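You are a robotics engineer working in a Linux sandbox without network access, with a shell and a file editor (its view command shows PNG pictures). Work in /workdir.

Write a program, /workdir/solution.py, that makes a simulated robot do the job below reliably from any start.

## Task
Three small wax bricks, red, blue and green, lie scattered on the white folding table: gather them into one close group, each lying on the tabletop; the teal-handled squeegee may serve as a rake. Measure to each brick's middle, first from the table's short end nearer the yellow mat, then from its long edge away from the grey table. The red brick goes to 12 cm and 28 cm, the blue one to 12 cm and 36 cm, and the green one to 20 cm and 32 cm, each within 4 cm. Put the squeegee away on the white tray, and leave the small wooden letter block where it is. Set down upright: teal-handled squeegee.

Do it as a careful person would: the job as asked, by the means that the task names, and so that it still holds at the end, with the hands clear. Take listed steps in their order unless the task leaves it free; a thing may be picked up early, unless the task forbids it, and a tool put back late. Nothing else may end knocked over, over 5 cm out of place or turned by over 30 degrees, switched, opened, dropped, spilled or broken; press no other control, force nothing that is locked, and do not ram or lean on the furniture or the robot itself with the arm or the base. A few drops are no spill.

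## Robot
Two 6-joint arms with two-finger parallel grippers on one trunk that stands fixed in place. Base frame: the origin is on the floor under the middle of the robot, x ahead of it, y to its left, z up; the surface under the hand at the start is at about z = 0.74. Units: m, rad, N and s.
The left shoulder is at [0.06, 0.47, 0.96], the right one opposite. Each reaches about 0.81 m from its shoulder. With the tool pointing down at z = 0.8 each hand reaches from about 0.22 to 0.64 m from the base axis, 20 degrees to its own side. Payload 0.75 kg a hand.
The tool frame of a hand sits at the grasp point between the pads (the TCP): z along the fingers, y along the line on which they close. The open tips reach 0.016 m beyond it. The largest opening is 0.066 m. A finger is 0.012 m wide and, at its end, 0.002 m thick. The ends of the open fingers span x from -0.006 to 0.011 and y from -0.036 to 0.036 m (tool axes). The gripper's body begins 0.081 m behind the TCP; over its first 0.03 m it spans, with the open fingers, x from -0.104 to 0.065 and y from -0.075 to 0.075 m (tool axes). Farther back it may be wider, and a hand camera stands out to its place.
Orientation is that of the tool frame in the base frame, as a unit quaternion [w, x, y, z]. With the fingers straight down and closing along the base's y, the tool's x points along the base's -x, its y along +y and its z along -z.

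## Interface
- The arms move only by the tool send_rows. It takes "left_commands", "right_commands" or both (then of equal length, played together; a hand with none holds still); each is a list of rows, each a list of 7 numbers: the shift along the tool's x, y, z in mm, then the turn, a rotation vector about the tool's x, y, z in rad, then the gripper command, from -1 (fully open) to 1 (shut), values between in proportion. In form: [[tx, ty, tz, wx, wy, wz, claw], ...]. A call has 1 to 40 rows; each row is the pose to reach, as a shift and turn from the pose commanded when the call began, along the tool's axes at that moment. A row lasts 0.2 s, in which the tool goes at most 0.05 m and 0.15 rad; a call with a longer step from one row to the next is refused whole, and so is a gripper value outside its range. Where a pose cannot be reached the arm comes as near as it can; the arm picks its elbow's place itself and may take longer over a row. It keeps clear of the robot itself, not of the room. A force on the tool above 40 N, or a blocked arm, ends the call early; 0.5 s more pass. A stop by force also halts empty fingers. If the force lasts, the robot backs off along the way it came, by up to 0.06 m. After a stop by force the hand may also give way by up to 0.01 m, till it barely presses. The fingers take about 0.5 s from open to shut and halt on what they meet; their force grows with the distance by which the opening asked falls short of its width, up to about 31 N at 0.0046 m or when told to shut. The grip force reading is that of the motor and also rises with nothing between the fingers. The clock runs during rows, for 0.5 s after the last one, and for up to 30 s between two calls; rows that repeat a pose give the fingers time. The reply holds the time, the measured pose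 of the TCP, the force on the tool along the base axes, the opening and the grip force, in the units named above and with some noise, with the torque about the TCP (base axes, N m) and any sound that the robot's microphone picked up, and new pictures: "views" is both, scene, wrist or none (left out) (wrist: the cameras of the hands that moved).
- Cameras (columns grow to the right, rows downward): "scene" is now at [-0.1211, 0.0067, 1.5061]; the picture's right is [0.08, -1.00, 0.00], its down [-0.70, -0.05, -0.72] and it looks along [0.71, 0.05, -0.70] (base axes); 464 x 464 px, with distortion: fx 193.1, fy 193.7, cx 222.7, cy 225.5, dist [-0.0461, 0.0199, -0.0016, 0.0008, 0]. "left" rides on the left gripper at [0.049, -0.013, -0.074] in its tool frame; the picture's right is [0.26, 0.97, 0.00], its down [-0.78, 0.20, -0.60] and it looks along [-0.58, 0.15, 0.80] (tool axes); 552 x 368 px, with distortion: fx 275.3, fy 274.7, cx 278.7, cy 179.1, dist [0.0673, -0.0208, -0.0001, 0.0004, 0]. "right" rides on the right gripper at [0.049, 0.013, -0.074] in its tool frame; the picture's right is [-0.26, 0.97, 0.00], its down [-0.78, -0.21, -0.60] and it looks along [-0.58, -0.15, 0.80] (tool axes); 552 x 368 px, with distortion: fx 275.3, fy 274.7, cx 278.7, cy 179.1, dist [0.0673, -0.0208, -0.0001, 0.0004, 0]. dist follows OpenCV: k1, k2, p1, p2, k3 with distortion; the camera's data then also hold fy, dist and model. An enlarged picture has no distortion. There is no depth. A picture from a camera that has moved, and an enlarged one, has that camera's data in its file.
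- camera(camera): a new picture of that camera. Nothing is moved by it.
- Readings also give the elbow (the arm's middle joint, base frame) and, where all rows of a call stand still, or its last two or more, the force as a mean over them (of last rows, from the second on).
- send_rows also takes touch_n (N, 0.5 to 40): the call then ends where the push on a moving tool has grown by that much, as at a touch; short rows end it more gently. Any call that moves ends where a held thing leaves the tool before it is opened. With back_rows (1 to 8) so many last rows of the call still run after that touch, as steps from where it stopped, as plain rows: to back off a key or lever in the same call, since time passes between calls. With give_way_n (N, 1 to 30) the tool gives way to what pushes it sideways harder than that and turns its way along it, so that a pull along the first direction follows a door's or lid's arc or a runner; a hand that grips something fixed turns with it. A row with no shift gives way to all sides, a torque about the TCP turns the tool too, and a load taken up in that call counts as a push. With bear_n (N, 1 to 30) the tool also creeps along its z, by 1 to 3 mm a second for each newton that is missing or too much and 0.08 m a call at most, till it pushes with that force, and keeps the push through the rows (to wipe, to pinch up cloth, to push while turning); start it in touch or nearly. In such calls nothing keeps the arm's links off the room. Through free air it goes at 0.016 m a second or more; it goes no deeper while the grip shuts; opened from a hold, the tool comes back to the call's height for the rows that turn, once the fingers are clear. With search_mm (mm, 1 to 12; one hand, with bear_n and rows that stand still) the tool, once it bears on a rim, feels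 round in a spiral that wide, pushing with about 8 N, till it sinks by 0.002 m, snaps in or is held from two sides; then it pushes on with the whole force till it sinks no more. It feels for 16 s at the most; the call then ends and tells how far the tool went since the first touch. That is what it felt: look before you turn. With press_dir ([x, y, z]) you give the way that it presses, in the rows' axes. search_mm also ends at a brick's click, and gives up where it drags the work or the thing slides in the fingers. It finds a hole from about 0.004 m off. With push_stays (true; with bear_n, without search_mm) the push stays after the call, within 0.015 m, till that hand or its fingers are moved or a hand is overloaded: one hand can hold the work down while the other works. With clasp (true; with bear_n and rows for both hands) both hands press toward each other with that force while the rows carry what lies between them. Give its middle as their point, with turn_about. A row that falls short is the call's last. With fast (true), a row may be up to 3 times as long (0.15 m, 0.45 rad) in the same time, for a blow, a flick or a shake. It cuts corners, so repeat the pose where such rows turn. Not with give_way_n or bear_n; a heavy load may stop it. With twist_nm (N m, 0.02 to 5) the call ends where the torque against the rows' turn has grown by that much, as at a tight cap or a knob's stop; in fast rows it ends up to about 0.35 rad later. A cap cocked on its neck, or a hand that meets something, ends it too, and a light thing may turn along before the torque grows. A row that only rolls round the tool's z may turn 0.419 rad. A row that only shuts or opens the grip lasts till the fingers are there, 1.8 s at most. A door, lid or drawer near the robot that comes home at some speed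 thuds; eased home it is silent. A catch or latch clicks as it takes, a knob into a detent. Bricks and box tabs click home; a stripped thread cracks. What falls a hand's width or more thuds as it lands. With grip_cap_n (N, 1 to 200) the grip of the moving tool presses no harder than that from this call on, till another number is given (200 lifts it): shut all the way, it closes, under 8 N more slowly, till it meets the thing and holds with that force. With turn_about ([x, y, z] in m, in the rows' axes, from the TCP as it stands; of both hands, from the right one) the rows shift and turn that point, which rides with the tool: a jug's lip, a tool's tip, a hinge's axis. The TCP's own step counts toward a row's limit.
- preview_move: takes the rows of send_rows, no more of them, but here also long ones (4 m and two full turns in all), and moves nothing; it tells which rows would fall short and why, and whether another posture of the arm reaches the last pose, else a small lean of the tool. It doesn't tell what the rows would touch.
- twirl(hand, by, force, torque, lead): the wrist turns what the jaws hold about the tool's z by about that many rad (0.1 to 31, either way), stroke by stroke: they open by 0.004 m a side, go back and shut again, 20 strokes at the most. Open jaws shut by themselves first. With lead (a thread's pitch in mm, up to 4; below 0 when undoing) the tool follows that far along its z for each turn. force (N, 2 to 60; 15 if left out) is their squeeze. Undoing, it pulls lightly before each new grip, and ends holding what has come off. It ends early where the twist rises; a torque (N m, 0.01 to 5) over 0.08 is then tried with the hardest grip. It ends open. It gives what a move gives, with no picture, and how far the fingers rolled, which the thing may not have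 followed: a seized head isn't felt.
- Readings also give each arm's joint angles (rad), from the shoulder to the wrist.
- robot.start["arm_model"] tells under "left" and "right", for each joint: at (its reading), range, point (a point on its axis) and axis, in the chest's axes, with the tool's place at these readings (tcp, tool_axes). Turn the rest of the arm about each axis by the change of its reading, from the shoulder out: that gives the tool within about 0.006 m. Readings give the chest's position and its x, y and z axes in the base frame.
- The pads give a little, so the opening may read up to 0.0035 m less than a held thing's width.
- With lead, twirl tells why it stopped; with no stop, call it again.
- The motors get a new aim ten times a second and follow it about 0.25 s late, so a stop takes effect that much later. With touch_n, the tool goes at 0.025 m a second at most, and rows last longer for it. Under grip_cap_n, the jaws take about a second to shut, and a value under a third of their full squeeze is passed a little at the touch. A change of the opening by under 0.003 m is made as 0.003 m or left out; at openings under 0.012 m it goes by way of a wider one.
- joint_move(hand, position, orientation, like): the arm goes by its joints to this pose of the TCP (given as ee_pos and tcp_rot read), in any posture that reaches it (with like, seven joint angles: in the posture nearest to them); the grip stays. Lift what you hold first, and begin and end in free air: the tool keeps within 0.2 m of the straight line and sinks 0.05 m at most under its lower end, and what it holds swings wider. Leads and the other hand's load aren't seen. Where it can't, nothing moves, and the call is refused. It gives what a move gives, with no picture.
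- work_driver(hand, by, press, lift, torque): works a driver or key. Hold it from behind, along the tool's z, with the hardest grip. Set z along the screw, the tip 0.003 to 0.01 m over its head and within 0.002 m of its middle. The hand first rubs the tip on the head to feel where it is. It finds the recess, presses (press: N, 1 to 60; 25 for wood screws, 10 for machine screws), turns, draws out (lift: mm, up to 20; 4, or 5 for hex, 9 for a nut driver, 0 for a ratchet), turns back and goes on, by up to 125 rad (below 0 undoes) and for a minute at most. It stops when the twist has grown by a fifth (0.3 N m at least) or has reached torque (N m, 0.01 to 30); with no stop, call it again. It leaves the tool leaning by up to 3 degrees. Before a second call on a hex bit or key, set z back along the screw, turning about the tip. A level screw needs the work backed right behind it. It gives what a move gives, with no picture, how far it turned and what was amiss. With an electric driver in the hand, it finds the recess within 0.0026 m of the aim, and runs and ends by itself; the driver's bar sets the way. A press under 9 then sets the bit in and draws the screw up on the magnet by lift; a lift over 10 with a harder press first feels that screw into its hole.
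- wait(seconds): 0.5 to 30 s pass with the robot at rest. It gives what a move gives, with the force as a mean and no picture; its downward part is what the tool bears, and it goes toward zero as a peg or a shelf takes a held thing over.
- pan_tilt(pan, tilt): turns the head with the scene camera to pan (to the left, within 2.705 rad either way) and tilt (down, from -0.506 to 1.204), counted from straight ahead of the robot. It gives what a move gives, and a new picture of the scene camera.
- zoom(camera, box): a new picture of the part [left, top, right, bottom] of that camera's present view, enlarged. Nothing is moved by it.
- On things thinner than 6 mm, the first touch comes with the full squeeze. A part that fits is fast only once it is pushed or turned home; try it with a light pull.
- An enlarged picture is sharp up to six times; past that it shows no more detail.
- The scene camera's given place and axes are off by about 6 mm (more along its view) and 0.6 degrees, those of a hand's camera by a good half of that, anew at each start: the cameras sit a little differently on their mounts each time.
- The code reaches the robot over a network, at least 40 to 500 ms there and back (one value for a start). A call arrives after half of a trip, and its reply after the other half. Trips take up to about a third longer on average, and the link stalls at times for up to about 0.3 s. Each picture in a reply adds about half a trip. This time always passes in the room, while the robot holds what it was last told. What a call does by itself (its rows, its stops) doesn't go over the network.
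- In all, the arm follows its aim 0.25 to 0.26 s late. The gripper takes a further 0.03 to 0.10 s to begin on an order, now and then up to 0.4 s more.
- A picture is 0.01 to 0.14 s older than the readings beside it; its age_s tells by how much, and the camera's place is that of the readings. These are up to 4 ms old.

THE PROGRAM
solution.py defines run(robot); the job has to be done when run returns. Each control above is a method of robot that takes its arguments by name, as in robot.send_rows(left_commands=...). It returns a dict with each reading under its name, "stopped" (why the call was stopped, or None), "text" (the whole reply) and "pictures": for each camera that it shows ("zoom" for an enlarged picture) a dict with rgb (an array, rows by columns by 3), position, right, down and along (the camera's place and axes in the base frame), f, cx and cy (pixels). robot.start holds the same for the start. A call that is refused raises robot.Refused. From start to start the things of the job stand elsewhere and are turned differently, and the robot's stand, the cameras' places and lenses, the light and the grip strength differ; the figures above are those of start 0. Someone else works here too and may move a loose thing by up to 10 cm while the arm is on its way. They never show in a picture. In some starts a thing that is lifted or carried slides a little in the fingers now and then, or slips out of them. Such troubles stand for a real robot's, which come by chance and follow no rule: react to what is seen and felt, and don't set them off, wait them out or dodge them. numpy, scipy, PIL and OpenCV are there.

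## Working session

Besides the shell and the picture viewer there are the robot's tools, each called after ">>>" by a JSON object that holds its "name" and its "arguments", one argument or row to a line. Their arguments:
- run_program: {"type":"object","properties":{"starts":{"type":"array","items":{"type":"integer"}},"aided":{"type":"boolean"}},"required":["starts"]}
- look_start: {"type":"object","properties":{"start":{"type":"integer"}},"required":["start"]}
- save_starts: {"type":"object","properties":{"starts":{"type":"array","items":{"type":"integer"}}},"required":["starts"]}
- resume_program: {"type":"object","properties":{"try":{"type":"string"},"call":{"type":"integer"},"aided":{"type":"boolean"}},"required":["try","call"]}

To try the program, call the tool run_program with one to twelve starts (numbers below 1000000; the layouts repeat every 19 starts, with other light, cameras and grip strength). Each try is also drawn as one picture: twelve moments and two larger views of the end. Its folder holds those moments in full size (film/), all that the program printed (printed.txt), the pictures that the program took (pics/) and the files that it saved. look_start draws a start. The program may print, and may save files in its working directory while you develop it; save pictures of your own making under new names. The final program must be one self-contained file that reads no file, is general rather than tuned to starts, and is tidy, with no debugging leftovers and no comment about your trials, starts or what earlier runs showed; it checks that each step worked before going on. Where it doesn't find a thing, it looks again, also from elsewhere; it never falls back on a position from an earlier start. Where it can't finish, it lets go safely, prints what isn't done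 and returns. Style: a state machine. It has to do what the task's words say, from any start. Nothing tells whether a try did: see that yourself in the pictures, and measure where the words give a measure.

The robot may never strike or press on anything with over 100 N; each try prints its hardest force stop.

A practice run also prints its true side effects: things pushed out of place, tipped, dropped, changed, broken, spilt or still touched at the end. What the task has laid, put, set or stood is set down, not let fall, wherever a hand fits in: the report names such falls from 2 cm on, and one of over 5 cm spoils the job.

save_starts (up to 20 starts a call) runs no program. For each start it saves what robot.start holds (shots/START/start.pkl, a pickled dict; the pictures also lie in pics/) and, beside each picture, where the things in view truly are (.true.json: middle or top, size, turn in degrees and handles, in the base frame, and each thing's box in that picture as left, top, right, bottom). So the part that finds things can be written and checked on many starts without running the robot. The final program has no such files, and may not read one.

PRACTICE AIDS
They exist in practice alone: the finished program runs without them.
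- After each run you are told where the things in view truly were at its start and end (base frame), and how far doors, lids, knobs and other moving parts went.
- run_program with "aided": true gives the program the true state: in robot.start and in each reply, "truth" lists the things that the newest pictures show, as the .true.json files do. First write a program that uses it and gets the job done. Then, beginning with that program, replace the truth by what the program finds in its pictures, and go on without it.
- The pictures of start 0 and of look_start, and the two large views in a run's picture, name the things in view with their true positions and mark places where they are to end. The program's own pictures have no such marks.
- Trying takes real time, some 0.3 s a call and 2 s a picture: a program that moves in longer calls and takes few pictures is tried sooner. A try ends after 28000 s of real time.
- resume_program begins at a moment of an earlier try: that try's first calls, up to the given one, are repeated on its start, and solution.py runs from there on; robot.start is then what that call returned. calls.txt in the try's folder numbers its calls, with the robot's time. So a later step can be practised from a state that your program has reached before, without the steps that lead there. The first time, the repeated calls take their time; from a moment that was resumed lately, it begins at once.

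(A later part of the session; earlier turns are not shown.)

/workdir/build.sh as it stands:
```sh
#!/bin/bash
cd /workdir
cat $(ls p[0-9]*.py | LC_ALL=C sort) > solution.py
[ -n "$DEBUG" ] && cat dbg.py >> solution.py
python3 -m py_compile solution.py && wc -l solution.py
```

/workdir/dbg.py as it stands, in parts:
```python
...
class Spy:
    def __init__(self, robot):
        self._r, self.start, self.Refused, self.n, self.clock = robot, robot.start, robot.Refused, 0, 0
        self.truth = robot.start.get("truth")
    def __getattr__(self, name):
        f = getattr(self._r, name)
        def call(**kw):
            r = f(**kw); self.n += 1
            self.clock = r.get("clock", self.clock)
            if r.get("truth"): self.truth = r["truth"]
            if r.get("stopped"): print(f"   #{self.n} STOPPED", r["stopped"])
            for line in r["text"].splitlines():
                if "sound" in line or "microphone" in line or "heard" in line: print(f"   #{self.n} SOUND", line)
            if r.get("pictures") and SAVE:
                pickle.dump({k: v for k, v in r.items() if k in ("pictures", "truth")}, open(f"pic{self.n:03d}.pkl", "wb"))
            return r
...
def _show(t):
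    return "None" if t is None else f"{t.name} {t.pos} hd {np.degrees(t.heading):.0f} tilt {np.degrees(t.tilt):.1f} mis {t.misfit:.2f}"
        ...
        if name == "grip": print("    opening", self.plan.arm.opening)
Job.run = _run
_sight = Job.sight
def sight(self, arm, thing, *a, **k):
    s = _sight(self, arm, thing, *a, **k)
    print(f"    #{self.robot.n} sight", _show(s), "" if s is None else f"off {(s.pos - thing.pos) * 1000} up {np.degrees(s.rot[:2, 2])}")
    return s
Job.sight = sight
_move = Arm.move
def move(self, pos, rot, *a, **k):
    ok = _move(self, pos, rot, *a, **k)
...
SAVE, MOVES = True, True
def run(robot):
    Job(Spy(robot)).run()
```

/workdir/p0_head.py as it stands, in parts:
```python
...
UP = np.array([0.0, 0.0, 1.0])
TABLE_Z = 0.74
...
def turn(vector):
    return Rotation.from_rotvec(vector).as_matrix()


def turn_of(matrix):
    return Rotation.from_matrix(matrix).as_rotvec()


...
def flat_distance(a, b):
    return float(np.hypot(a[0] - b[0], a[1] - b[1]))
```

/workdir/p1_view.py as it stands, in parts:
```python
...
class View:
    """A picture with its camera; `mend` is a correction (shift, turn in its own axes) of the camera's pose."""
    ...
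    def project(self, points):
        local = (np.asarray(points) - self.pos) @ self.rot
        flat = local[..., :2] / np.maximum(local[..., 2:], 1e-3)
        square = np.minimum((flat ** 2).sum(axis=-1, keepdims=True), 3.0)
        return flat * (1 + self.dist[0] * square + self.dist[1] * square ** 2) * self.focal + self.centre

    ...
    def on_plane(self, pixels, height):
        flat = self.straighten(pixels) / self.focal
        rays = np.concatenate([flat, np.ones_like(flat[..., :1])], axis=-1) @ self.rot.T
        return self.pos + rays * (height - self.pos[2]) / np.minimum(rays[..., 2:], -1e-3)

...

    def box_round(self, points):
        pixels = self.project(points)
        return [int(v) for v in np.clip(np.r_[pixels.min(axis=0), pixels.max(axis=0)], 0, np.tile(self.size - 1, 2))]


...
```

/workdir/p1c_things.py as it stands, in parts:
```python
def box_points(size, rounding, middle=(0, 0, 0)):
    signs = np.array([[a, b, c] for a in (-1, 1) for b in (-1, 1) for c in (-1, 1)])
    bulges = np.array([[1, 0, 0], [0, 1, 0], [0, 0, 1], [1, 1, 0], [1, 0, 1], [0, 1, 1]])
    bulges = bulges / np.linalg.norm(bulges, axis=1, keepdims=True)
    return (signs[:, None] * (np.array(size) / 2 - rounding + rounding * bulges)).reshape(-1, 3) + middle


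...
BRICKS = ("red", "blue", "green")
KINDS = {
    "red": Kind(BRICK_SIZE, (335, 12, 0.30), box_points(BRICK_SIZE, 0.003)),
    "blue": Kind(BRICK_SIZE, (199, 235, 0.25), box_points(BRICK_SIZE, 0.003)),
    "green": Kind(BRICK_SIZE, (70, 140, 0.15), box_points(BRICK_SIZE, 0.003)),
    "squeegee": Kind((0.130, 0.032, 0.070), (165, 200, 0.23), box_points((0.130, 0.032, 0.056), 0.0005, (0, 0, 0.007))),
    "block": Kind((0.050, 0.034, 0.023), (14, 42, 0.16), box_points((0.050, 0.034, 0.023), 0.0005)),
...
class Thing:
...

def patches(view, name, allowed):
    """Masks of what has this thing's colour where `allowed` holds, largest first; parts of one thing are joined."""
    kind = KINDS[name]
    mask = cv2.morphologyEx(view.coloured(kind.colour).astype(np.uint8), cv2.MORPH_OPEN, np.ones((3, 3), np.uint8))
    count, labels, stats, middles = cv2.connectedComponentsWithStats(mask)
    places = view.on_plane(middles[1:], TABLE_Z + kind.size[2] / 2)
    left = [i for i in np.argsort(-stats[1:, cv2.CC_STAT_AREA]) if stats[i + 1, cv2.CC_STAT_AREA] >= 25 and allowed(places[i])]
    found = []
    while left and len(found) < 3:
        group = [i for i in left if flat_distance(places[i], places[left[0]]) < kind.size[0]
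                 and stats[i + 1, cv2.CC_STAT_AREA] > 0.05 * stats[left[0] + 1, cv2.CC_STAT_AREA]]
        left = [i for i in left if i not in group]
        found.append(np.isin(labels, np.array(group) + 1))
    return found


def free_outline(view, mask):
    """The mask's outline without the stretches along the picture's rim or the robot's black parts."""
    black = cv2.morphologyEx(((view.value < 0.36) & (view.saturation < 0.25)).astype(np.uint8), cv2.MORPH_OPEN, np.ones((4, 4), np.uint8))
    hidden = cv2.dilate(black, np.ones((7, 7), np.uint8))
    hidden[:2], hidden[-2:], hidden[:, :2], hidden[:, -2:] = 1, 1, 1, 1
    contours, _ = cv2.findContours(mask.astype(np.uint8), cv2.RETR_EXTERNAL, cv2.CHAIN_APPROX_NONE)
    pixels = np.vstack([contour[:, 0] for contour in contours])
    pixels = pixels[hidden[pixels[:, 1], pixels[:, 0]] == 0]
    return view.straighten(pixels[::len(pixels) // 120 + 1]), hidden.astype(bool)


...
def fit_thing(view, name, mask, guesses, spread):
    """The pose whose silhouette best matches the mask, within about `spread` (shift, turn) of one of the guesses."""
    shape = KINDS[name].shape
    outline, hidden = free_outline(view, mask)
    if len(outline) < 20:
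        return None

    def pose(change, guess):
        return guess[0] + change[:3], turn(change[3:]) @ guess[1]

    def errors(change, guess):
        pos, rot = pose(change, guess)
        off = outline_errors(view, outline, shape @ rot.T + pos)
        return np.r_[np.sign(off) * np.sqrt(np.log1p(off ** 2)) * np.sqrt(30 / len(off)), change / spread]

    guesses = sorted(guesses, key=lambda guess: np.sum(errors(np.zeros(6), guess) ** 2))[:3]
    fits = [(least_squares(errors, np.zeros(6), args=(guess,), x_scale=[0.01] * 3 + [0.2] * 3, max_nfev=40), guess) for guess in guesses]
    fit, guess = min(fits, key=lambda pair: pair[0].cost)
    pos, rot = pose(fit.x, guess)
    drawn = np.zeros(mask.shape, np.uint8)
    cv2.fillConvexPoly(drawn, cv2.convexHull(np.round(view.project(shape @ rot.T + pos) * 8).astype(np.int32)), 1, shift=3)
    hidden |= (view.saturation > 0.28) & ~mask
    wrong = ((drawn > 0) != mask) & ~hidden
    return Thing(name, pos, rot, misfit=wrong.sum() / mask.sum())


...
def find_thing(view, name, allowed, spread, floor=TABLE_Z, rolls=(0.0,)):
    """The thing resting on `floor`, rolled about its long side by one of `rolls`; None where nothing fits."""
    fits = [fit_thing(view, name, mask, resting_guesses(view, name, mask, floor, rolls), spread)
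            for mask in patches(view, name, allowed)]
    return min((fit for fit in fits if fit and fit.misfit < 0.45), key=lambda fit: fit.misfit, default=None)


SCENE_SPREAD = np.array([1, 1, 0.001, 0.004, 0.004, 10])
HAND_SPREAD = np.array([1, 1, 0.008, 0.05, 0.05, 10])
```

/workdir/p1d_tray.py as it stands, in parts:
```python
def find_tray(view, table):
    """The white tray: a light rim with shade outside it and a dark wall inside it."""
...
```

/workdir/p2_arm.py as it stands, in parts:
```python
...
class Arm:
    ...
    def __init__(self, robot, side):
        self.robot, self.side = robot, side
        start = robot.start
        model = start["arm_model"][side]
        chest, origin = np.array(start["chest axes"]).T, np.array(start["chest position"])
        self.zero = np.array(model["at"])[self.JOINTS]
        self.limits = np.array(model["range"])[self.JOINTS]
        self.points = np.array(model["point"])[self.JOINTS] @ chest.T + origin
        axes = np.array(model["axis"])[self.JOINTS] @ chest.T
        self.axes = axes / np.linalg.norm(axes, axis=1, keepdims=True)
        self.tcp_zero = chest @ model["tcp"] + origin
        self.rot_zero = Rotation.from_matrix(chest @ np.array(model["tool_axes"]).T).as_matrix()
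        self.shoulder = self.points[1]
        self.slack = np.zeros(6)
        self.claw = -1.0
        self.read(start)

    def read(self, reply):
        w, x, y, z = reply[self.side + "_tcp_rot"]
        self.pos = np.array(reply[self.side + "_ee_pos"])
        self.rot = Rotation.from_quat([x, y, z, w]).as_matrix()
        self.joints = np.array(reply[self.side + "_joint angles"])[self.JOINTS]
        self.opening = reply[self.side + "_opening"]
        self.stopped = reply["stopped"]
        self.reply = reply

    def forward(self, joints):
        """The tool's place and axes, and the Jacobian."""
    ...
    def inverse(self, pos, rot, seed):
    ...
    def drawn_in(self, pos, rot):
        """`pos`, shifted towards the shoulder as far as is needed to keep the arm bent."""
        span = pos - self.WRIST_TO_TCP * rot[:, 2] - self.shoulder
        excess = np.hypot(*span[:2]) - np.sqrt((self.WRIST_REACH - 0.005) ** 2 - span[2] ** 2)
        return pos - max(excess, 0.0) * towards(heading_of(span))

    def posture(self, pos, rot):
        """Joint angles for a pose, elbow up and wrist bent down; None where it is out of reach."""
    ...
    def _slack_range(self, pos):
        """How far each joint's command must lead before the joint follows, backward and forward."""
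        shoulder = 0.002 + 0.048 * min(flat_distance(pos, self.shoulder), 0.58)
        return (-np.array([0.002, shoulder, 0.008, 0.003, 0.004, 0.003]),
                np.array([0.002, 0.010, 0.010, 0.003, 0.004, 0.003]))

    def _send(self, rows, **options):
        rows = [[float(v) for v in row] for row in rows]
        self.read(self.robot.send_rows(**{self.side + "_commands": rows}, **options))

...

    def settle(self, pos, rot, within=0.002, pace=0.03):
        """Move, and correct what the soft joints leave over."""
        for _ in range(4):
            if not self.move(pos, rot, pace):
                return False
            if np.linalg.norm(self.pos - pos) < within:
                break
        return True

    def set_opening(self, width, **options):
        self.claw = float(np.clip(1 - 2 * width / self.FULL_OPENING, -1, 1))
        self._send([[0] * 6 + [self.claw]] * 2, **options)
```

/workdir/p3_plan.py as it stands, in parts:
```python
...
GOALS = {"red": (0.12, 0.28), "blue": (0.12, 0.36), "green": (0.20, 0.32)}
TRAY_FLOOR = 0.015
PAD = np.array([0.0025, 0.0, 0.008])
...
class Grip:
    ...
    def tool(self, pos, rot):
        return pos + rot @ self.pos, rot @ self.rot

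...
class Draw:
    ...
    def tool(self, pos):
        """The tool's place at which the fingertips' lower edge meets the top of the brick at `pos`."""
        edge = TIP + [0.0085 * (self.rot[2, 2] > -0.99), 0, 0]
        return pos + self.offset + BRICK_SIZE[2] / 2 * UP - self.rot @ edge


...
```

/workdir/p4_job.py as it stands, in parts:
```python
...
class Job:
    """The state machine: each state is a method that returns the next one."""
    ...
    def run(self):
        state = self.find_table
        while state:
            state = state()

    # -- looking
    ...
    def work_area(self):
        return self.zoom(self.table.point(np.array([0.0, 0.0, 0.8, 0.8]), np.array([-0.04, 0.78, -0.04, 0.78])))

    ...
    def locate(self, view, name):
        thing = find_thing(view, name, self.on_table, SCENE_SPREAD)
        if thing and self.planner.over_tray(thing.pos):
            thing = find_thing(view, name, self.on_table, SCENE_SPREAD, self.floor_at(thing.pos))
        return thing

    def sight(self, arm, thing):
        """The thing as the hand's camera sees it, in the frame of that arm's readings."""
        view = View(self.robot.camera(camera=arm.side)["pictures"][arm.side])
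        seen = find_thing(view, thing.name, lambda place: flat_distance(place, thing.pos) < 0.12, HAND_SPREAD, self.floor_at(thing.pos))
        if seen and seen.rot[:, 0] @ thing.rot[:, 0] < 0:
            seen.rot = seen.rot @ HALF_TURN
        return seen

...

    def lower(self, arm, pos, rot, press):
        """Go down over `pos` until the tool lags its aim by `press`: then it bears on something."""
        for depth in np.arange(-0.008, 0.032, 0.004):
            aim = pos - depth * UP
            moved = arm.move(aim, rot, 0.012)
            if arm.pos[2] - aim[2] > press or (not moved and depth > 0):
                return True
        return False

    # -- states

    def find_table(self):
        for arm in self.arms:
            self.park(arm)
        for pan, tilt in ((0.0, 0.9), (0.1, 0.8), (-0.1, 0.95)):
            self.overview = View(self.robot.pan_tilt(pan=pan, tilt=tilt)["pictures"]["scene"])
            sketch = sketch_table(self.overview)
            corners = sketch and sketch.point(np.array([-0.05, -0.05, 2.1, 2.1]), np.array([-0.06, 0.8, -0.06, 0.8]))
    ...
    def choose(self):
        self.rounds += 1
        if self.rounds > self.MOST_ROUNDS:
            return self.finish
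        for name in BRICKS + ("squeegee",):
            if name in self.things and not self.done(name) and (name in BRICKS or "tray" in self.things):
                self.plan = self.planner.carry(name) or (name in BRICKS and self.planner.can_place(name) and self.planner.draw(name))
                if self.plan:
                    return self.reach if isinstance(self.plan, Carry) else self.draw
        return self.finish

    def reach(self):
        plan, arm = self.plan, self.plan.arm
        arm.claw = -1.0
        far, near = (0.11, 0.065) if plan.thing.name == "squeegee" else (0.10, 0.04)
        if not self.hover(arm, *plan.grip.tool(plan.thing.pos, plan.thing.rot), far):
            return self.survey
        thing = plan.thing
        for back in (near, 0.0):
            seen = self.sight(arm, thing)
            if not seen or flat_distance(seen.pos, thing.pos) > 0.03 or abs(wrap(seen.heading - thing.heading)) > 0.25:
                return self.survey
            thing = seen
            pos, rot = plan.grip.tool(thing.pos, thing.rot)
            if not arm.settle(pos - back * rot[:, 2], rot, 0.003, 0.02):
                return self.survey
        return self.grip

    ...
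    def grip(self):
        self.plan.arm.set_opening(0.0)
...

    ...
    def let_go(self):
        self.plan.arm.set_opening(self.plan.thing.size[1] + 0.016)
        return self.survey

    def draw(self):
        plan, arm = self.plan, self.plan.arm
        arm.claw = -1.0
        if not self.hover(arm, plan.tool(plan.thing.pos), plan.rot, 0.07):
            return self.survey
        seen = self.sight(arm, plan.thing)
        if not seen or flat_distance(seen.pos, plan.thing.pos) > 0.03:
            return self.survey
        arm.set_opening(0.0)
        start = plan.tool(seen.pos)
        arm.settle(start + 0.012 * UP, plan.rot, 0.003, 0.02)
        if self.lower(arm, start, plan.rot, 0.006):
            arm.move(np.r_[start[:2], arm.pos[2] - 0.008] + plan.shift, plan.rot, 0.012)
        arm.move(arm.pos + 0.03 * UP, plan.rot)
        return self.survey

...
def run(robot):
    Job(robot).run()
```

View /workdir/my/a.png

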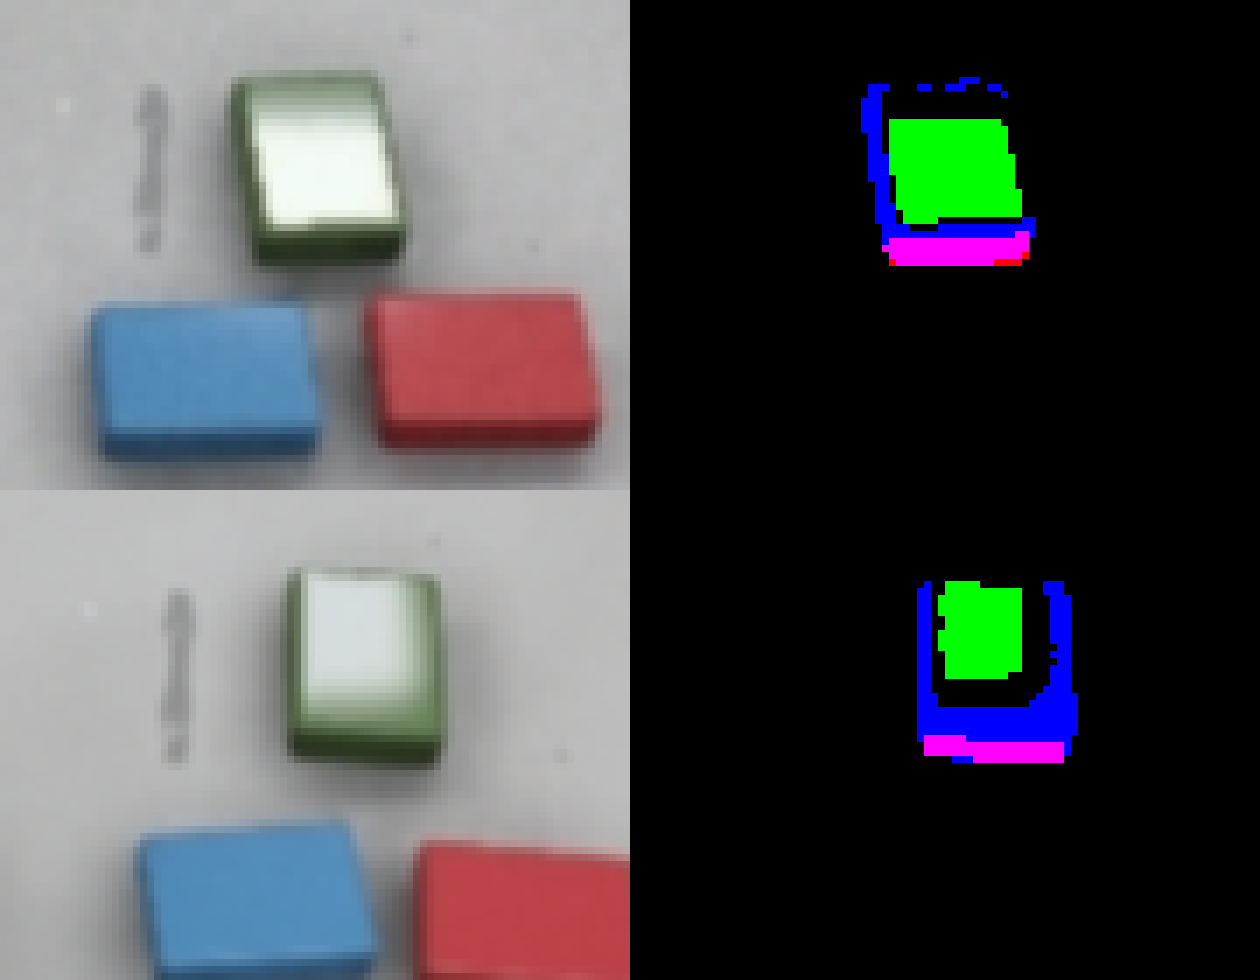

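```bash
cd /workdir && python3 - <<'EOF'
s=open('p1c_things.py').read()
old=s[s.index("def patches("):s.index("def free_outline(")]
new='''def with_glare(view, mask):
    """The mask filled out over the glare that borders on it; None where there is none."""
    _, labels, stats, _ = cv2.connectedComponentsWithStats((view.grey > 1.06).astype(np.uint8))
    beside = np.unique(labels[cv2.dilate(mask.astype(np.uint8), np.ones((15, 15), np.uint8)) > 0])
    spots = [i for i in beside if i > 0 and 0.05 < stats[i, cv2.CC_STAT_AREA] / mask.sum() < 8]
    if not spots:
        return None
    pixels = cv2.findNonZero((mask | np.isin(labels, spots)).astype(np.uint8))
    return cv2.fillConvexPoly(np.zeros(mask.shape, np.uint8), cv2.convexHull(pixels), 1) > 0


def patches(view, name, allowed):
    """Masks of what has this thing's colour where `allowed` holds, largest first; parts of one thing are joined."""
    kind = KINDS[name]
    coloured = view.coloured(kind.colour).astype(np.uint8)
    count, labels, stats, middles = cv2.connectedComponentsWithStats(cv2.morphologyEx(coloured, cv2.MORPH_OPEN, np.ones((3, 3), np.uint8)))
    places, areas = view.on_plane(middles, TABLE_Z + kind.size[2] / 2), stats[:, cv2.CC_STAT_AREA]
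    left = [i for i in np.argsort(-areas) if i > 0 and areas[i] >= 25 and allowed(places[i])]
    found = []
    while left and len(found) < 3:
        group = [i for i in left if flat_distance(places[i], places[left[0]]) < kind.size[0] and areas[i] > 0.05 * areas[left[0]]]
        left = [i for i in left if i not in group]
        found.append(np.isin(labels, group))
    if found:
        rims = cv2.connectedComponents(coloured)[1]
        shiny = with_glare(view, np.isin(rims, rims[found[0]]))
        found += [] if shiny is None else [shiny]
    return found


'''
s=s.replace(old,new)
s=s.replace('''    drawn = np.zeros(mask.shape, np.uint8)
    cv2.fillConvexPoly(drawn, cv2.convexHull(np.round(view.project(shape @ rot.T + pos) * 8).astype(np.int32)), 1, shift=3)
    hidden |= (view.saturation > 0.28) & ~mask
    wrong = ((drawn > 0) != mask) & ~hidden
    return Thing(name, pos, rot, misfit=wrong.sum() / mask.sum())
''','''    hidden |= (view.saturation > 0.28) & ~mask
    wrong = (view.silhouette(shape @ rot.T + pos) != mask) & ~hidden
    return Thing(name, pos, rot, misfit=wrong.sum() / mask.sum())
''')
s=s.replace('''SCENE_SPREAD =''','''def has_left(view, thing, allowed):
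    """Whether most of what shows of a thing lies outside the place where it was."""
    masks = patches(view, thing.name, allowed)
    was = view.silhouette(box_points(thing.size + 0.008, 0.0) @ thing.rot.T + thing.pos)
    return bool(masks) and (masks[0] & ~was).sum() > max(0.3 * masks[0].sum(), 40)


SCENE_SPREAD =''')
open('p1c_things.py','w').write(s)

s=open('p1_view.py').read()
s=s.replace('''    def box_round(self''','''    def silhouette(self, points):
        hull = cv2.convexHull(np.round(self.project(points) * 8).astype(np.int32))
        return cv2.fillConvexPoly(np.zeros(self.grey.shape, np.uint8), hull, 1, shift=3) > 0

    def box_round(self''')
open('p1_view.py','w').write(s)

s=open('p2_arm.py').read()
s=s.replace('''        self.read(start)

''','''        self.read(start)
        self.aim = self.pos, self.rot

''')
s=s.replace('''        self.stopped = reply["stopped"]
        self.reply = reply
''','''        self.lifted_by = reply[self.side + "_wrist_force"][2]
        self.stopped = reply["stopped"]
        self.reply = reply
''')
old=s[s.index("    def _send("):s.index("    def settle(")]
new='''    def _send(self, rows):
        self.read(self.robot.send_rows(**{self.side + "_commands": [[float(v) for v in row] for row in rows]}))
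        if self.stopped:
            self.slack[:] = 0.0
            self.aim = self.pos, self.rot

    def move(self, pos, rot, pace=0.03, in_touch=False):
        """A straight move at `pace` m a row; False where it is out of reach or was stopped.

        In free air it counts from the reading, which takes out the last move's error; in touch from the last aim."""
        goal = self.posture(pos, rot)
        if goal is None:
            return False
        here, turned = self.aim if in_touch else (self.pos, self.rot)
        joints = start = self.inverse(here, turned, self.joints)
        count = int(max(np.linalg.norm(pos - here) / pace, np.abs(goal - start)[[0, 3, 5]].sum() / 0.11,
                        np.linalg.norm(turn_of(turned.T @ rot)) / 0.09)) + 1
        aims = [self.forward(joints + self.slack)[:2]]
        for share in np.arange(1, count + 1) / count:
            place = here + share * (pos - here)
            reached = self.inverse(place, self.forward(start + share * (goal - start))[1], joints)
            self.slack = np.clip(self.slack + 12 * (reached - joints), *self._slack_range(place))
            joints = reached
            (p, r), (q, s) = aims[-1], self.forward(joints + self.slack)[:2]
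            parts = int(max(np.linalg.norm(q - p) / 0.045, np.linalg.norm(turn_of(r.T @ s)) / 0.135)) + 1
            aims += [(p + (q - p) * k / parts, r @ turn(turn_of(r.T @ s) * k / parts)) for k in range(1, parts + 1)]
        self.aim = pos, rot
        for first in range(0, len(aims) - 1, 20):
            p, r = aims[first]
            self._send([[*(1000 * r.T @ (q - p)), *turn_of(r.T @ s), self.claw] for q, s in aims[first + 1:first + 21]])
            if self.stopped:
                return False
        return True

    def touch_down(self, depth):
        """Step down until the tool bears on something; False where it doesn't within `depth`."""
        force, lag = min(self.lifted_by, 6.0), min(self.pos[2] - self.aim[0][2], 0.004)
        for _ in range(int(depth / 0.003)):
            if not self.move(self.aim[0] - 0.003 * UP, self.aim[1], in_touch=True):
                return bool(self.stopped)
            if self.lifted_by > max(force, 4.0) + 4.5 or self.pos[2] - self.aim[0][2] > max(lag, 0.0) + 0.006:
                return True
        return False

'''
s=s.replace(old,new)
s=s.replace("def set_opening(self, width, **options):","def set_opening(self, width):").replace("* 2, **options)","* 2)")
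open('p2_arm.py','w').write(s)

s=open('p3_plan.py').read()
s=s.replace("TRAY_FLOOR = 0.015","TRAY_FLOOR = 0.012")
open('p3_plan.py','w').write(s)

s=open('p4_job.py').read()
old=s[s.index("    def lower("):s.index("    # -- states")]
s=s.replace(old,"")
s=s.replace('''    def sight(self''','''    def glance(self, held=None):
        """Look past the arm for things that have been moved, and note their new places."""
        view, moved = self.work_area(), False
        for name, thing in self.things.items():
            if name == "tray":
                seen = find_tray(view, self.table)
                seen = seen if seen and flat_distance(seen.pos, thing.pos) > 0.015 else None
            else:
                seen = self.locate(view, name) if name != held and has_left(view, thing, self.on_table) else None
            if seen:
                self.things[name], moved = seen, True
        return moved

    def sight(self''')
s=s.replace('''        thing = plan.thing
        for back in (near, 0.0):
            seen = self.sight(arm, thing)
            if not seen or flat_distance(seen.pos, thing.pos) > 0.03 or''','''        if self.glance():
            return self.survey
        thing = plan.thing
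        for back, doubt in ((near, 0.05), (0.0, 0.02)):
            seen = self.sight(arm, thing)
            if not seen or flat_distance(seen.pos, thing.pos) > doubt or''')
s=s.replace('''        plan = self.plan
        self.lower(plan.arm, *plan.grip.tool(plan.target.pos, plan.target.rot), 0.005)
        return self.let_go
''','''        plan, arm = self.plan, self.plan.arm
        self.glance(plan.thing.name)
        self.robot.camera(camera=arm.side)
        pos, rot = plan.grip.tool(plan.target.pos, plan.target.rot)
        arm.move(pos + 0.01 * UP, rot, 0.012)
        arm.touch_down(0.04)
        return self.let_go
''')
s=s.replace('''        self.plan.arm.set_opening(self.plan.thing.size[1] + 0.016)
''','''        arm = self.plan.arm
        arm.set_opening(self.plan.thing.size[1] + 0.016)
        arm.move(arm.pos - 0.008 * arm.rot[:, 2], arm.aim[1], 0.012, in_touch=True)
''')
s=s.replace('''        seen = self.sight(arm, plan.thing)
        if not seen or flat_distance(seen.pos, plan.thing.pos) > 0.03:''','''        seen = not self.glance() and self.sight(arm, plan.thing)
        if not seen or flat_distance(seen.pos, plan.thing.pos) > 0.05:''')
s=s.replace('''        if self.lower(arm, start, plan.rot, 0.006):
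            arm.move(np.r_[start[:2], arm.pos[2] - 0.008] + plan.shift, plan.rot, 0.012)
        arm.move(arm.pos + 0.03 * UP, plan.rot)
''','''        if arm.touch_down(0.04):
            arm.move(np.r_[start[:2], arm.pos[2] - 0.009] + plan.shift, plan.rot, 0.012, in_touch=True)
        arm.move(arm.drawn_in(arm.pos + 0.02 * UP, plan.rot), plan.rot, in_touch=True)
''')
open('p4_job.py','w').write(s)

s=open('dbg.py').read()
s=s.replace('''            if r.get("pictures") and SAVE:
                pickle.dump({k: v for k, v in r.items() if k in ("pictures", "truth")}, open(f"pic{self.n:03d}.pkl", "wb"))''','''            for k in r:
                if k.startswith(("left_", "right_")): self.last[k] = r[k]
            if r.get("pictures") and SAVE:
                pickle.dump(dict(self.last, state=self.state, **{k: v for k, v in r.items() if k in ("pictures", "truth")}), open(f"pic{self.n:03d}.pkl", "wb"))''')
s=s.replace('''        self.truth = robot.start.get("truth")
''','''        self.truth, self.last, self.state = robot.start.get("truth"), {}, None
        pickle.dump({k: v for k, v in robot.start.items() if k != "pictures"}, open("start.pkl", "wb"))
''')
s=s.replace('''        state = state()
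''','''        self.robot.state = (name, self.plan and (self.plan.arm.side, self.plan.thing.name), {n: (t.pos, t.rot) for n, t in self.things.items()}, self.mend,
                            self.table and (self.table.corner, self.table.rot), getattr(self.plan, "target", None) and (self.plan.target.pos, self.plan.target.rot))
        state = state()
''')
s=s.replace("Job.run = _run\n",'''Job.run = _run
_glance = Job.glance
def glance(self, *a, **k):
    old = dict(self.things); r = _glance(self, *a, **k)
    for n, t in self.things.items():
        if t is not old.get(n): print(f"    #{self.robot.n} MOVED", _show(old.get(n)), "->", _show(t))
    return r
Job.glance = glance
''')
s=s.replace('''    Job(Spy(robot)).run()
''','''    import io, sys, contextlib, traceback
    log = io.StringIO()
    with contextlib.redirect_stdout(log):
        try:
            job = Job(Spy(robot)); job.run()
        except Exception:
            print("CRASH", traceback.format_exc())
    open("log.txt", "w").write(log.getvalue())
    print("rounds", job.rounds, "\\n".join(l[:170] for l in log.getvalue().splitlines() if any(w in l for w in ("CRASH", "Error", "Not done", "MOVED", "STOPPED", "SOUND")))[:900])
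''')
open('dbg.py','w').write(s)
EOF
cat > g2.py <<'EOF'
exec(open('dev.py').read())
np.set_printoptions(precision=3)
for d in('runs/008_start22','runs/008_start25'):
    fs=sorted(glob.glob(d+'/pic*.pkl')); fs=[f for f in fs if 'zoom' in pickle.load(open(f,'rb'))['pictures']]
    r=pickle.load(open(fs[-1],'rb')); v=View(r['pictures']['zoom'])
    for n in BRICKS:
        t=find_thing(v,n,lambda p:abs(p[1]+0.1)<0.3 and p[0]<0.9,SCENE_SPREAD); print(n,t and (t.pos,np.degrees(t.heading),t.misfit))
    print([(t['centre'],t['yaw']) for t in r['truth'] if 'wax' in t['name']])
EOF
python3 g2.py; python3 ev1.py; DEBUG=1 ./build.sh
```

```text
red (array([ 0.407, -0.192,  0.749]), np.float64(90.31718060385457), np.float64(0.11840228245363767))
blue (array([ 0.403, -0.116,  0.749]), np.float64(90.44363399373145), np.float64(0.04132231404958678))
green (array([ 0.478, -0.154,  0.749]), np.float64(1.4549593588551115), np.float64(0.3333333333333333))
[([0.472, -0.155, 0.749], 92.0), ([0.401, -0.192, 0.749], -180.0), ([0.398, -0.116, 0.749], -179.0)]
red (array([ 0.338, -0.208,  0.749]), np.float64(83.36684413798827), np.float64(0.08187919463087248))
blue (array([ 0.345, -0.134,  0.749]), np.float64(94.8680794539723), np.float64(0.06818181818181818))
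green (array([ 0.426, -0.174,  0.749]), np.float64(-5.377095791407427), np.float64(0.15424610051993068))
[([0.426, -0.161, 0.749], 85.0), ([0.338, -0.195, 0.749], -7.0), ([0.345, -0.122, 0.749], 4.0)]
19  | re    2  -1   1° 0.14 | bl    3   2   0° 0.14 | gr    2   1   0° 0.17 | sq    1  -1  -0° 0.10 | bl    1  -0   0° 0.05 0.4s
20  | re    3  -2   0° 0.15 | bl    5   2   0° 0.09 | gr    4  -0   1° 0.17 | sq    3  -1  -1° 0.12 | bl    2  -1  -1° 0.19 0.4s
21  | re    3  -1   1° 0.17 | bl    1   2  -1° 0.14 | gr    2   1  -1° 0.17 | sq    3  -1   1° 0.10 | bl    2   0  -0° 0.17 0.4s
23  | re   -0  -2   0° 0.12 | bl    3  -0  -0° 0.10 | gr    1  -1   1° 0.16 | sq   -0  -3  -0° 0.08 | bl    0  -2  -0° 0.07 0.3s
26 none
27  | re    4  -0   0° 0.13 | bl    3   3   1° 0.12 | gr    4   0   2° 0.19 | sq    4  -1   0° 0.09 | bl    4  -0   0° 0.07 0.3s
28  | re    1  -3   1° 0.11 | bl    1   1   0° 0.09 | gr    1   0  -0° 0.12 | sq    1  -1  -1° 0.09 | bl    3  -2   0° 0.05 0.4s
32  | re    7  -1   3° 0.18 | bl    4   3  -0° 0.10 | gr    6   2   6° 0.26 | sq    5  -2  -0° 0.07 0.3s
33  | re    3   0   1° 0.11 | bl    2   2   0° 0.12 | gr    2   0   2° 0.16 | sq    2  -0  -2° 0.13 | bl    1   0  -1° 0.06 0.4s
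36  | re    5   0   0° 0.14 | bl    2   2  -0° 0.10 | gr    3   2   2° 0.19 | sq    3  -0   1° 0.10 | bl    4   1  -0° 0.05 0.4s
1072 solution.py
```

>>> {"name": "run_program", "arguments": {
  "starts": [38,39,40,42,43,47],
  "aided": true
}}

```text
start 38: the program ran to its end; ended at 310 s after 182 calls; force stops 0; side effects: none; picture: runs/009_start38/film.png
truly, at the start (base frame, m): encaustic wax cake middle [0.565, 0.02, 0.749], turned -35.0 degrees; white folding table top [1.09, -0.05, 0.74], turned 180.0 degrees; encaustic wax cake middle [0.505, -0.299, 0.749], turned -147.0 degrees; encaustic wax cake middle [0.626, 0.146, 0.749], turned 74.0 degrees; teal-handled squeegee middle [0.387, -0.364, 0.775], turned -168.0 degrees; gesso tray middle [0.385, 0.244, 0.749], turned -24.0 degrees; paint jar lid middle [0.42, 0.65, 0.809], turned 160.0 degrees; fluid paint bottle lid middle [0.52, 0.72, 0.847], turned -170.0 degrees; paint jar middle [0.42, 0.65, 0.778], turned 160.0 degrees; paint jar lid middle [0.477, 0.455, 0.9], turned 114.0 degrees; fluid paint bottle middle [0.52, 0.72, 0.798], turned -170.0 degrees; paint jar middle [0.477, 0.455, 0.865], turned 114.0 degrees; painters tape roll middle [0.39, 0.84, 0.754], turned 180.0 degrees; paint jar lid middle [0.478, 0.455, 0.817], turned 105.0 degrees; flat paint brush middle [0.22, 0.79, 0.745], turned -177.0 degrees; paint jar lid middle [0.602, 0.502, 0.9], turned 114.0 degrees
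truly, at the end (base frame, m): encaustic wax cake middle [0.376, -0.108, 0.749], turned 88.0 degrees; white folding table top [1.09, -0.05, 0.74], turned 180.0 degrees; encaustic wax cake middle [0.297, -0.143, 0.749], turned 178.0 degrees; encaustic wax cake middle [0.298, -0.058, 0.749], turned -4.0 degrees; teal-handled squeegee middle [0.387, 0.245, 0.787], turned 83.0 degrees; gesso tray middle [0.385, 0.244, 0.749], turned -24.0 degrees; paint jar lid middle [0.477, 0.455, 0.9], turned 114.0 degrees; paint jar middle [0.477, 0.455, 0.865], turned 114.0 degrees; paint jar lid middle [0.478, 0.455, 0.817], turned 105.0 degrees; paint jar lid middle [0.569, 0.388, 0.9], turned 114.0 degrees; paint jar middle [0.478, 0.455, 0.782], turned 105.0 degrees; paint jar lid middle [0.42, 0.65, 0.809], turned 160.0 degrees; paint jar lid middle [0.602, 0.502, 0.9], turned 114.0 degrees; paint jar middle [0.569, 0.388, 0.865], turned 114.0 degrees; paint jar middle [0.602, 0.502, 0.865], turned 114.0 degrees; paint jar middle [0.42, 0.65, 0.778], turned 160.0 degrees
rounds 8 Not done: the squeegee is not in its place.

start 39: the program ran to its end; ended at 637 s after 362 calls; force stops 14, the hardest at 55 N; side effects: none; picture: runs/009_start39/film.png
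truly, at the start (base frame, m): encaustic wax cake middle [0.589, 0.079, 0.749], turned 56.0 degrees; white folding table top [1.04, 0.05, 0.74], turned 180.0 degrees; encaustic wax cake middle [0.602, -0.242, 0.749], turned -164.0 degrees; encaustic wax cake middle [0.588, 0.256, 0.749], turned -50.0 degrees; teal-handled squeegee middle [0.515, -0.156, 0.775], turned 11.0 degrees; gesso tray middle [0.436, 0.255, 0.749], turned 75.0 degrees; paint jar lid middle [0.519, 0.488, 0.9], turned 114.0 degrees; paint jar middle [0.519, 0.488, 0.865], turned 114.0 degrees; paint jar lid middle [0.52, 0.488, 0.817], turned 105.0 degrees; paint jar middle [0.52, 0.488, 0.782], turned 105.0 degrees; paint jar lid middle [0.427, 0.555, 0.9], turned 114.0 degrees; paint jar middle [0.427, 0.555, 0.865], turned 114.0 degrees; paint jar lid middle [0.428, 0.555, 0.817], turned 105.0 degrees; paint jar middle [0.428, 0.555, 0.782], turned 105.0 degrees; wood type letter A middle [0.722, -0.13, 0.751], turned 180.0 degrees; paint jar lid middle [0.552, 0.602, 0.9], turned 114.0 degrees
truly, at the end (base frame, m): encaustic wax cake middle [0.325, -0.011, 0.749], turned 77.0 degrees; white folding table top [1.04, 0.05, 0.74], turned 180.0 degrees; encaustic wax cake middle [0.239, -0.047, 0.749], turned -107.0 degrees; encaustic wax cake middle [0.247, 0.029, 0.749], turned 107.0 degrees; teal-handled squeegee middle [0.432, 0.251, 0.787], turned 136.0 degrees; gesso tray middle [0.436, 0.255, 0.749], turned 75.0 degrees; paint jar lid middle [0.427, 0.555, 0.9], turned 114.0 degrees; paint jar middle [0.427, 0.555, 0.865], turned 114.0 degrees; paint jar lid middle [0.519, 0.488, 0.9], turned 114.0 degrees; paint jar lid middle [0.428, 0.555, 0.817], turned 105.0 degrees;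 paint jar middle [0.519, 0.488, 0.865], turned 114.0 degrees; paint jar lid middle [0.52, 0.488, 0.817], turned 105.0 degrees; paint jar middle [0.428, 0.555, 0.782], turned 105.0 degrees; paint jar lid middle [0.552, 0.602, 0.9], turned 114.0 degrees; paint jar middle [0.552, 0.602, 0.865], turned 114.0 degrees; paint jar middle [0.52, 0.488, 0.782], turned 105.0 degrees
rounds 20    #18 STOPPED stopped in row 1 (right hand): the force on the tool passed its limit at 44 N (the readings are from after the stop); the commanded pose is now the measure
   #33 STOPPED stopped in row 1 (right hand): the force on the tool passed its limit at 40 N (the readings are from after the stop); the commanded pose is now the measure
   #49 STOPPED stopped in row 1 (right hand): the force on the tool passed its limit at 40 N (the readings are from after the stop); the commanded pose is now the measure
   #63 STOPPED stopped in row 1 (right hand): the force on the tool passed its limit at 40 N (the readings are from after the stop); the commanded pose is now the measure
   #80 STOPPED stopped in row 1 (right hand): the force on the tool passed its limit at 55 N (the readings are from after the stop); the commanded pose is now the measure
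   #97 STOPPED stopped in row 1 (right hand):

start 40: the program ran to its end; ended at 251 s after 184 calls; force stops 0; side effects: none; picture: runs/009_start40/film.png
truly, at the start (base frame, m): encaustic wax cake middle [0.637, -0.149, 0.749], turned -169.0 degrees; white folding table top [1.19, -0.1, 0.74], turned -180.0 degrees; encaustic wax cake middle [0.675, -0.321, 0.749], turned -102.0 degrees; encaustic wax cake middle [0.586, 0.079, 0.749], turned -62.0 degrees; teal-handled squeegee middle [0.496, -0.374, 0.775], turned 138.0 degrees; gesso tray middle [0.348, 0.151, 0.749], turned 173.0 degrees; wood type letter A middle [0.68, -0.241, 0.751], turned -180.0 degrees
truly, at the end (base frame, m): encaustic wax cake middle [0.48, -0.153, 0.749], turned -87.0 degrees; white folding table top [1.19, -0.1, 0.74], turned -180.0 degrees; encaustic wax cake middle [0.394, -0.19, 0.749], turned -133.0 degrees; encaustic wax cake middle [0.401, -0.114, 0.749], turned 3.0 degrees; teal-handled squeegee middle [0.345, 0.139, 0.79], turned 119.0 degrees; gesso tray middle [0.348, 0.151, 0.749], turned 173.0 degrees; paint jar lid middle [0.577, 0.405, 0.9], turned 114.0 degrees; paint jar middle [0.577, 0.405, 0.865], turned 114.0 degrees; paint jar lid middle [0.52, 0.6, 0.809], turned 160.0 degrees; paint jar lid middle [0.578, 0.405, 0.817], turned 105.0 degrees; paint jar middle [0.52, 0.6, 0.778], turned 160.0 degrees; paint jar middle [0.578, 0.405, 0.782], turned 105.0 degrees; paint jar lid middle [0.669, 0.338, 0.9], turned 114.0 degrees; paint jar lid middle [0.702, 0.452, 0.9], turned 114.0 degrees; paint jar middle [0.669, 0.338, 0.865], turned 114.0 degrees; flat paint brush middle [0.32, 0.74, 0.745], turned -177.0 degrees
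rounds 8

start 42: the program ran to its end; ended at 255 s after 191 calls; force stops 0; side effects: none; picture: runs/009_start42/film.png
truly, at the start (base frame, m): encaustic wax cake middle [0.595, -0.059, 0.749], turned 73.0 degrees; white folding table top [1.19, 0.1, 0.74], turned 180.0 degrees; encaustic wax cake middle [0.53, -0.153, 0.749], turned 166.0 degrees; encaustic wax cake middle [0.68, 0.16, 0.749], turned -69.0 degrees; teal-handled squeegee middle [0.393, -0.217, 0.775], turned 84.0 degrees; gesso tray middle [0.419, 0.294, 0.749], turned -144.0 degrees; wood type letter A middle [0.757, -0.08, 0.751], turned 180.0 degrees
truly, at the end (base frame, m): encaustic wax cake middle [0.488, 0.055, 0.749], turned 74.0 degrees; white folding table top [1.19, 0.1, 0.74], turned 180.0 degrees; encaustic wax cake middle [0.408, 0.03, 0.749], turned 163.0 degrees; encaustic wax cake middle [0.687, 0.089, 0.749], turned -69.0 degrees; teal-handled squeegee middle [0.422, 0.305, 0.79], turned 91.0 degrees; gesso tray middle [0.419, 0.294, 0.749], turned -144.0 degrees; paint jar lid middle [0.577, 0.605, 0.9], turned 114.0 degrees; paint jar middle [0.577, 0.605, 0.865], turned 114.0 degrees; paint jar lid middle [0.578, 0.605, 0.817], turned 105.0 degrees; paint jar lid middle [0.669, 0.538, 0.9], turned 114.0 degrees; paint jar middle [0.578, 0.605, 0.782], turned 105.0 degrees; paint jar middle [0.669, 0.538, 0.865], turned 114.0 degrees; paint jar lid middle [0.67, 0.538, 0.817], turned 105.0 degrees; paint jar middle [0.67, 0.538, 0.782], turned 105.0 degrees; paint jar lid middle [0.702, 0.652, 0.9], turned 114.0 degrees; paint jar lid middle [0.52, 0.8, 0.809], turned 160.0 degrees
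rounds 8 Not done: the blue is not in its place.

start 43: the program ran to its end; ended at 246 s after 177 calls; force stops 0; side effects: none; picture: runs/009_start43/film.png
truly, at the start (base frame, m): encaustic wax cake middle [0.656, -0.238, 0.749], turned 180.0 degrees; white folding table top [1.19, -0.1, 0.74], turned 180.0 degrees; encaustic wax cake middle [0.575, -0.216, 0.749], turned 161.0 degrees; encaustic wax cake middle [0.581, -0.073, 0.749], turned -85.0 degrees; teal-handled squeegee middle [0.375, -0.282, 0.775], turned 8.0 degrees; gesso tray middle [0.449, 0.102, 0.749], turned 97.0 degrees; wood type letter A middle [0.68, -0.321, 0.751], turned 180.0 degrees
truly, at the end (base frame, m): encaustic wax cake middle [0.491, -0.156, 0.749], turned -105.0 degrees; white folding table top [1.19, -0.1, 0.74], turned 180.0 degrees; encaustic wax cake middle [0.405, -0.201, 0.749], turned 43.0 degrees; encaustic wax cake middle [0.405, -0.118, 0.749], turned -137.0 degrees; teal-handled squeegee middle [0.451, 0.106, 0.787], turned -28.0 degrees; gesso tray middle [0.45, 0.101, 0.749], turned 96.0 degrees; paint jar lid middle [0.577, 0.405, 0.9], turned 114.0 degrees; paint jar middle [0.577, 0.405, 0.865], turned 114.0 degrees; paint jar lid middle [0.52, 0.6, 0.809], turned 160.0 degrees; paint jar lid middle [0.578, 0.405, 0.817], turned 105.0 degrees; paint jar middle [0.52, 0.6, 0.778], turned 160.0 degrees; paint jar middle [0.578, 0.405, 0.782], turned 105.0 degrees; paint jar lid middle [0.669, 0.338, 0.9], turned 114.0 degrees; paint jar lid middle [0.702, 0.452, 0.9], turned 114.0 degrees; flat paint brush middle [0.32, 0.74, 0.745], turned -177.0 degrees; paint jar middle [0.669, 0.338, 0.865], turned 114.0 degrees
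rounds 8

start 47: the program ran to its end; ended at 424 s after 318 calls; force stops 0; side effects: none; picture: runs/009_start47/film.png
truly, at the start (base frame, m): encaustic wax cake middle [0.637, -0.081, 0.749], turned 95.0 degrees; white folding table top [1.24, -0.051, 0.74], turned 180.0 degrees; encaustic wax cake middle [0.461, -0.326, 0.749], turned -159.0 degrees; encaustic wax cake middle [0.659, 0.107, 0.749], turned -64.0 degrees; teal-handled squeegee middle [0.447, -0.214, 0.775], turned 174.0 degrees; gesso tray middle [0.396, 0.161, 0.749], turned 20.0 degrees; wood type letter A middle [0.73, -0.277, 0.751], turned 180.0 degrees
truly, at the end (base frame, m): encaustic wax cake middle [0.553, -0.087, 0.749], turned 93.0 degrees; white folding table top [1.24, -0.051, 0.74], turned 180.0 degrees; encaustic wax cake middle [0.478, -0.139, 0.749], turned -175.0 degrees; encaustic wax cake middle [0.476, -0.051, 0.749], turned 4.0 degrees; teal-handled squeegee middle [0.402, 0.191, 0.787], turned 131.0 degrees; gesso tray middle [0.395, 0.192, 0.749], turned 10.0 degrees; paint jar lid middle [0.627, 0.455, 0.9], turned 114.0 degrees; paint jar middle [0.627, 0.455, 0.865], turned 114.0 degrees; paint jar lid middle [0.628, 0.455, 0.817], turned 105.0 degrees; paint jar lid middle [0.57, 0.65, 0.809], turned 160.0 degrees; paint jar middle [0.628, 0.455, 0.782], turned 105.0 degrees; paint jar middle [0.57, 0.65, 0.778], turned 160.0 degrees; paint jar lid middle [0.719, 0.388, 0.9], turned 114.0 degrees; paint jar middle [0.719, 0.388, 0.865], turned 114.0 degrees; flat paint brush middle [0.37, 0.79, 0.745], turned -177.0 degrees; paint jar lid middle [0.752, 0.502, 0.9], turned 114.0 degrees
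rounds 14    #175 STOPPED stopped in row 4 (right hand): the held thing left the tool; the commanded pose is now the measured one
    #225 MOVED red [ 0.482 -0.129  0.749] hd 94 tilt 0.0 mis 0.21 -> red [ 0.407 -0.149  0.749] hd 96 tilt 0.0 mis 0.11
    #280 MOVED tray [0.402 0.165 0.749] hd 111 tilt 0.0 mis -0.69 -> tray [0.4   0.196 0.749] hd 102 tilt 0.0 mis -0.41
Not done: the squeegee is not in its place.
```

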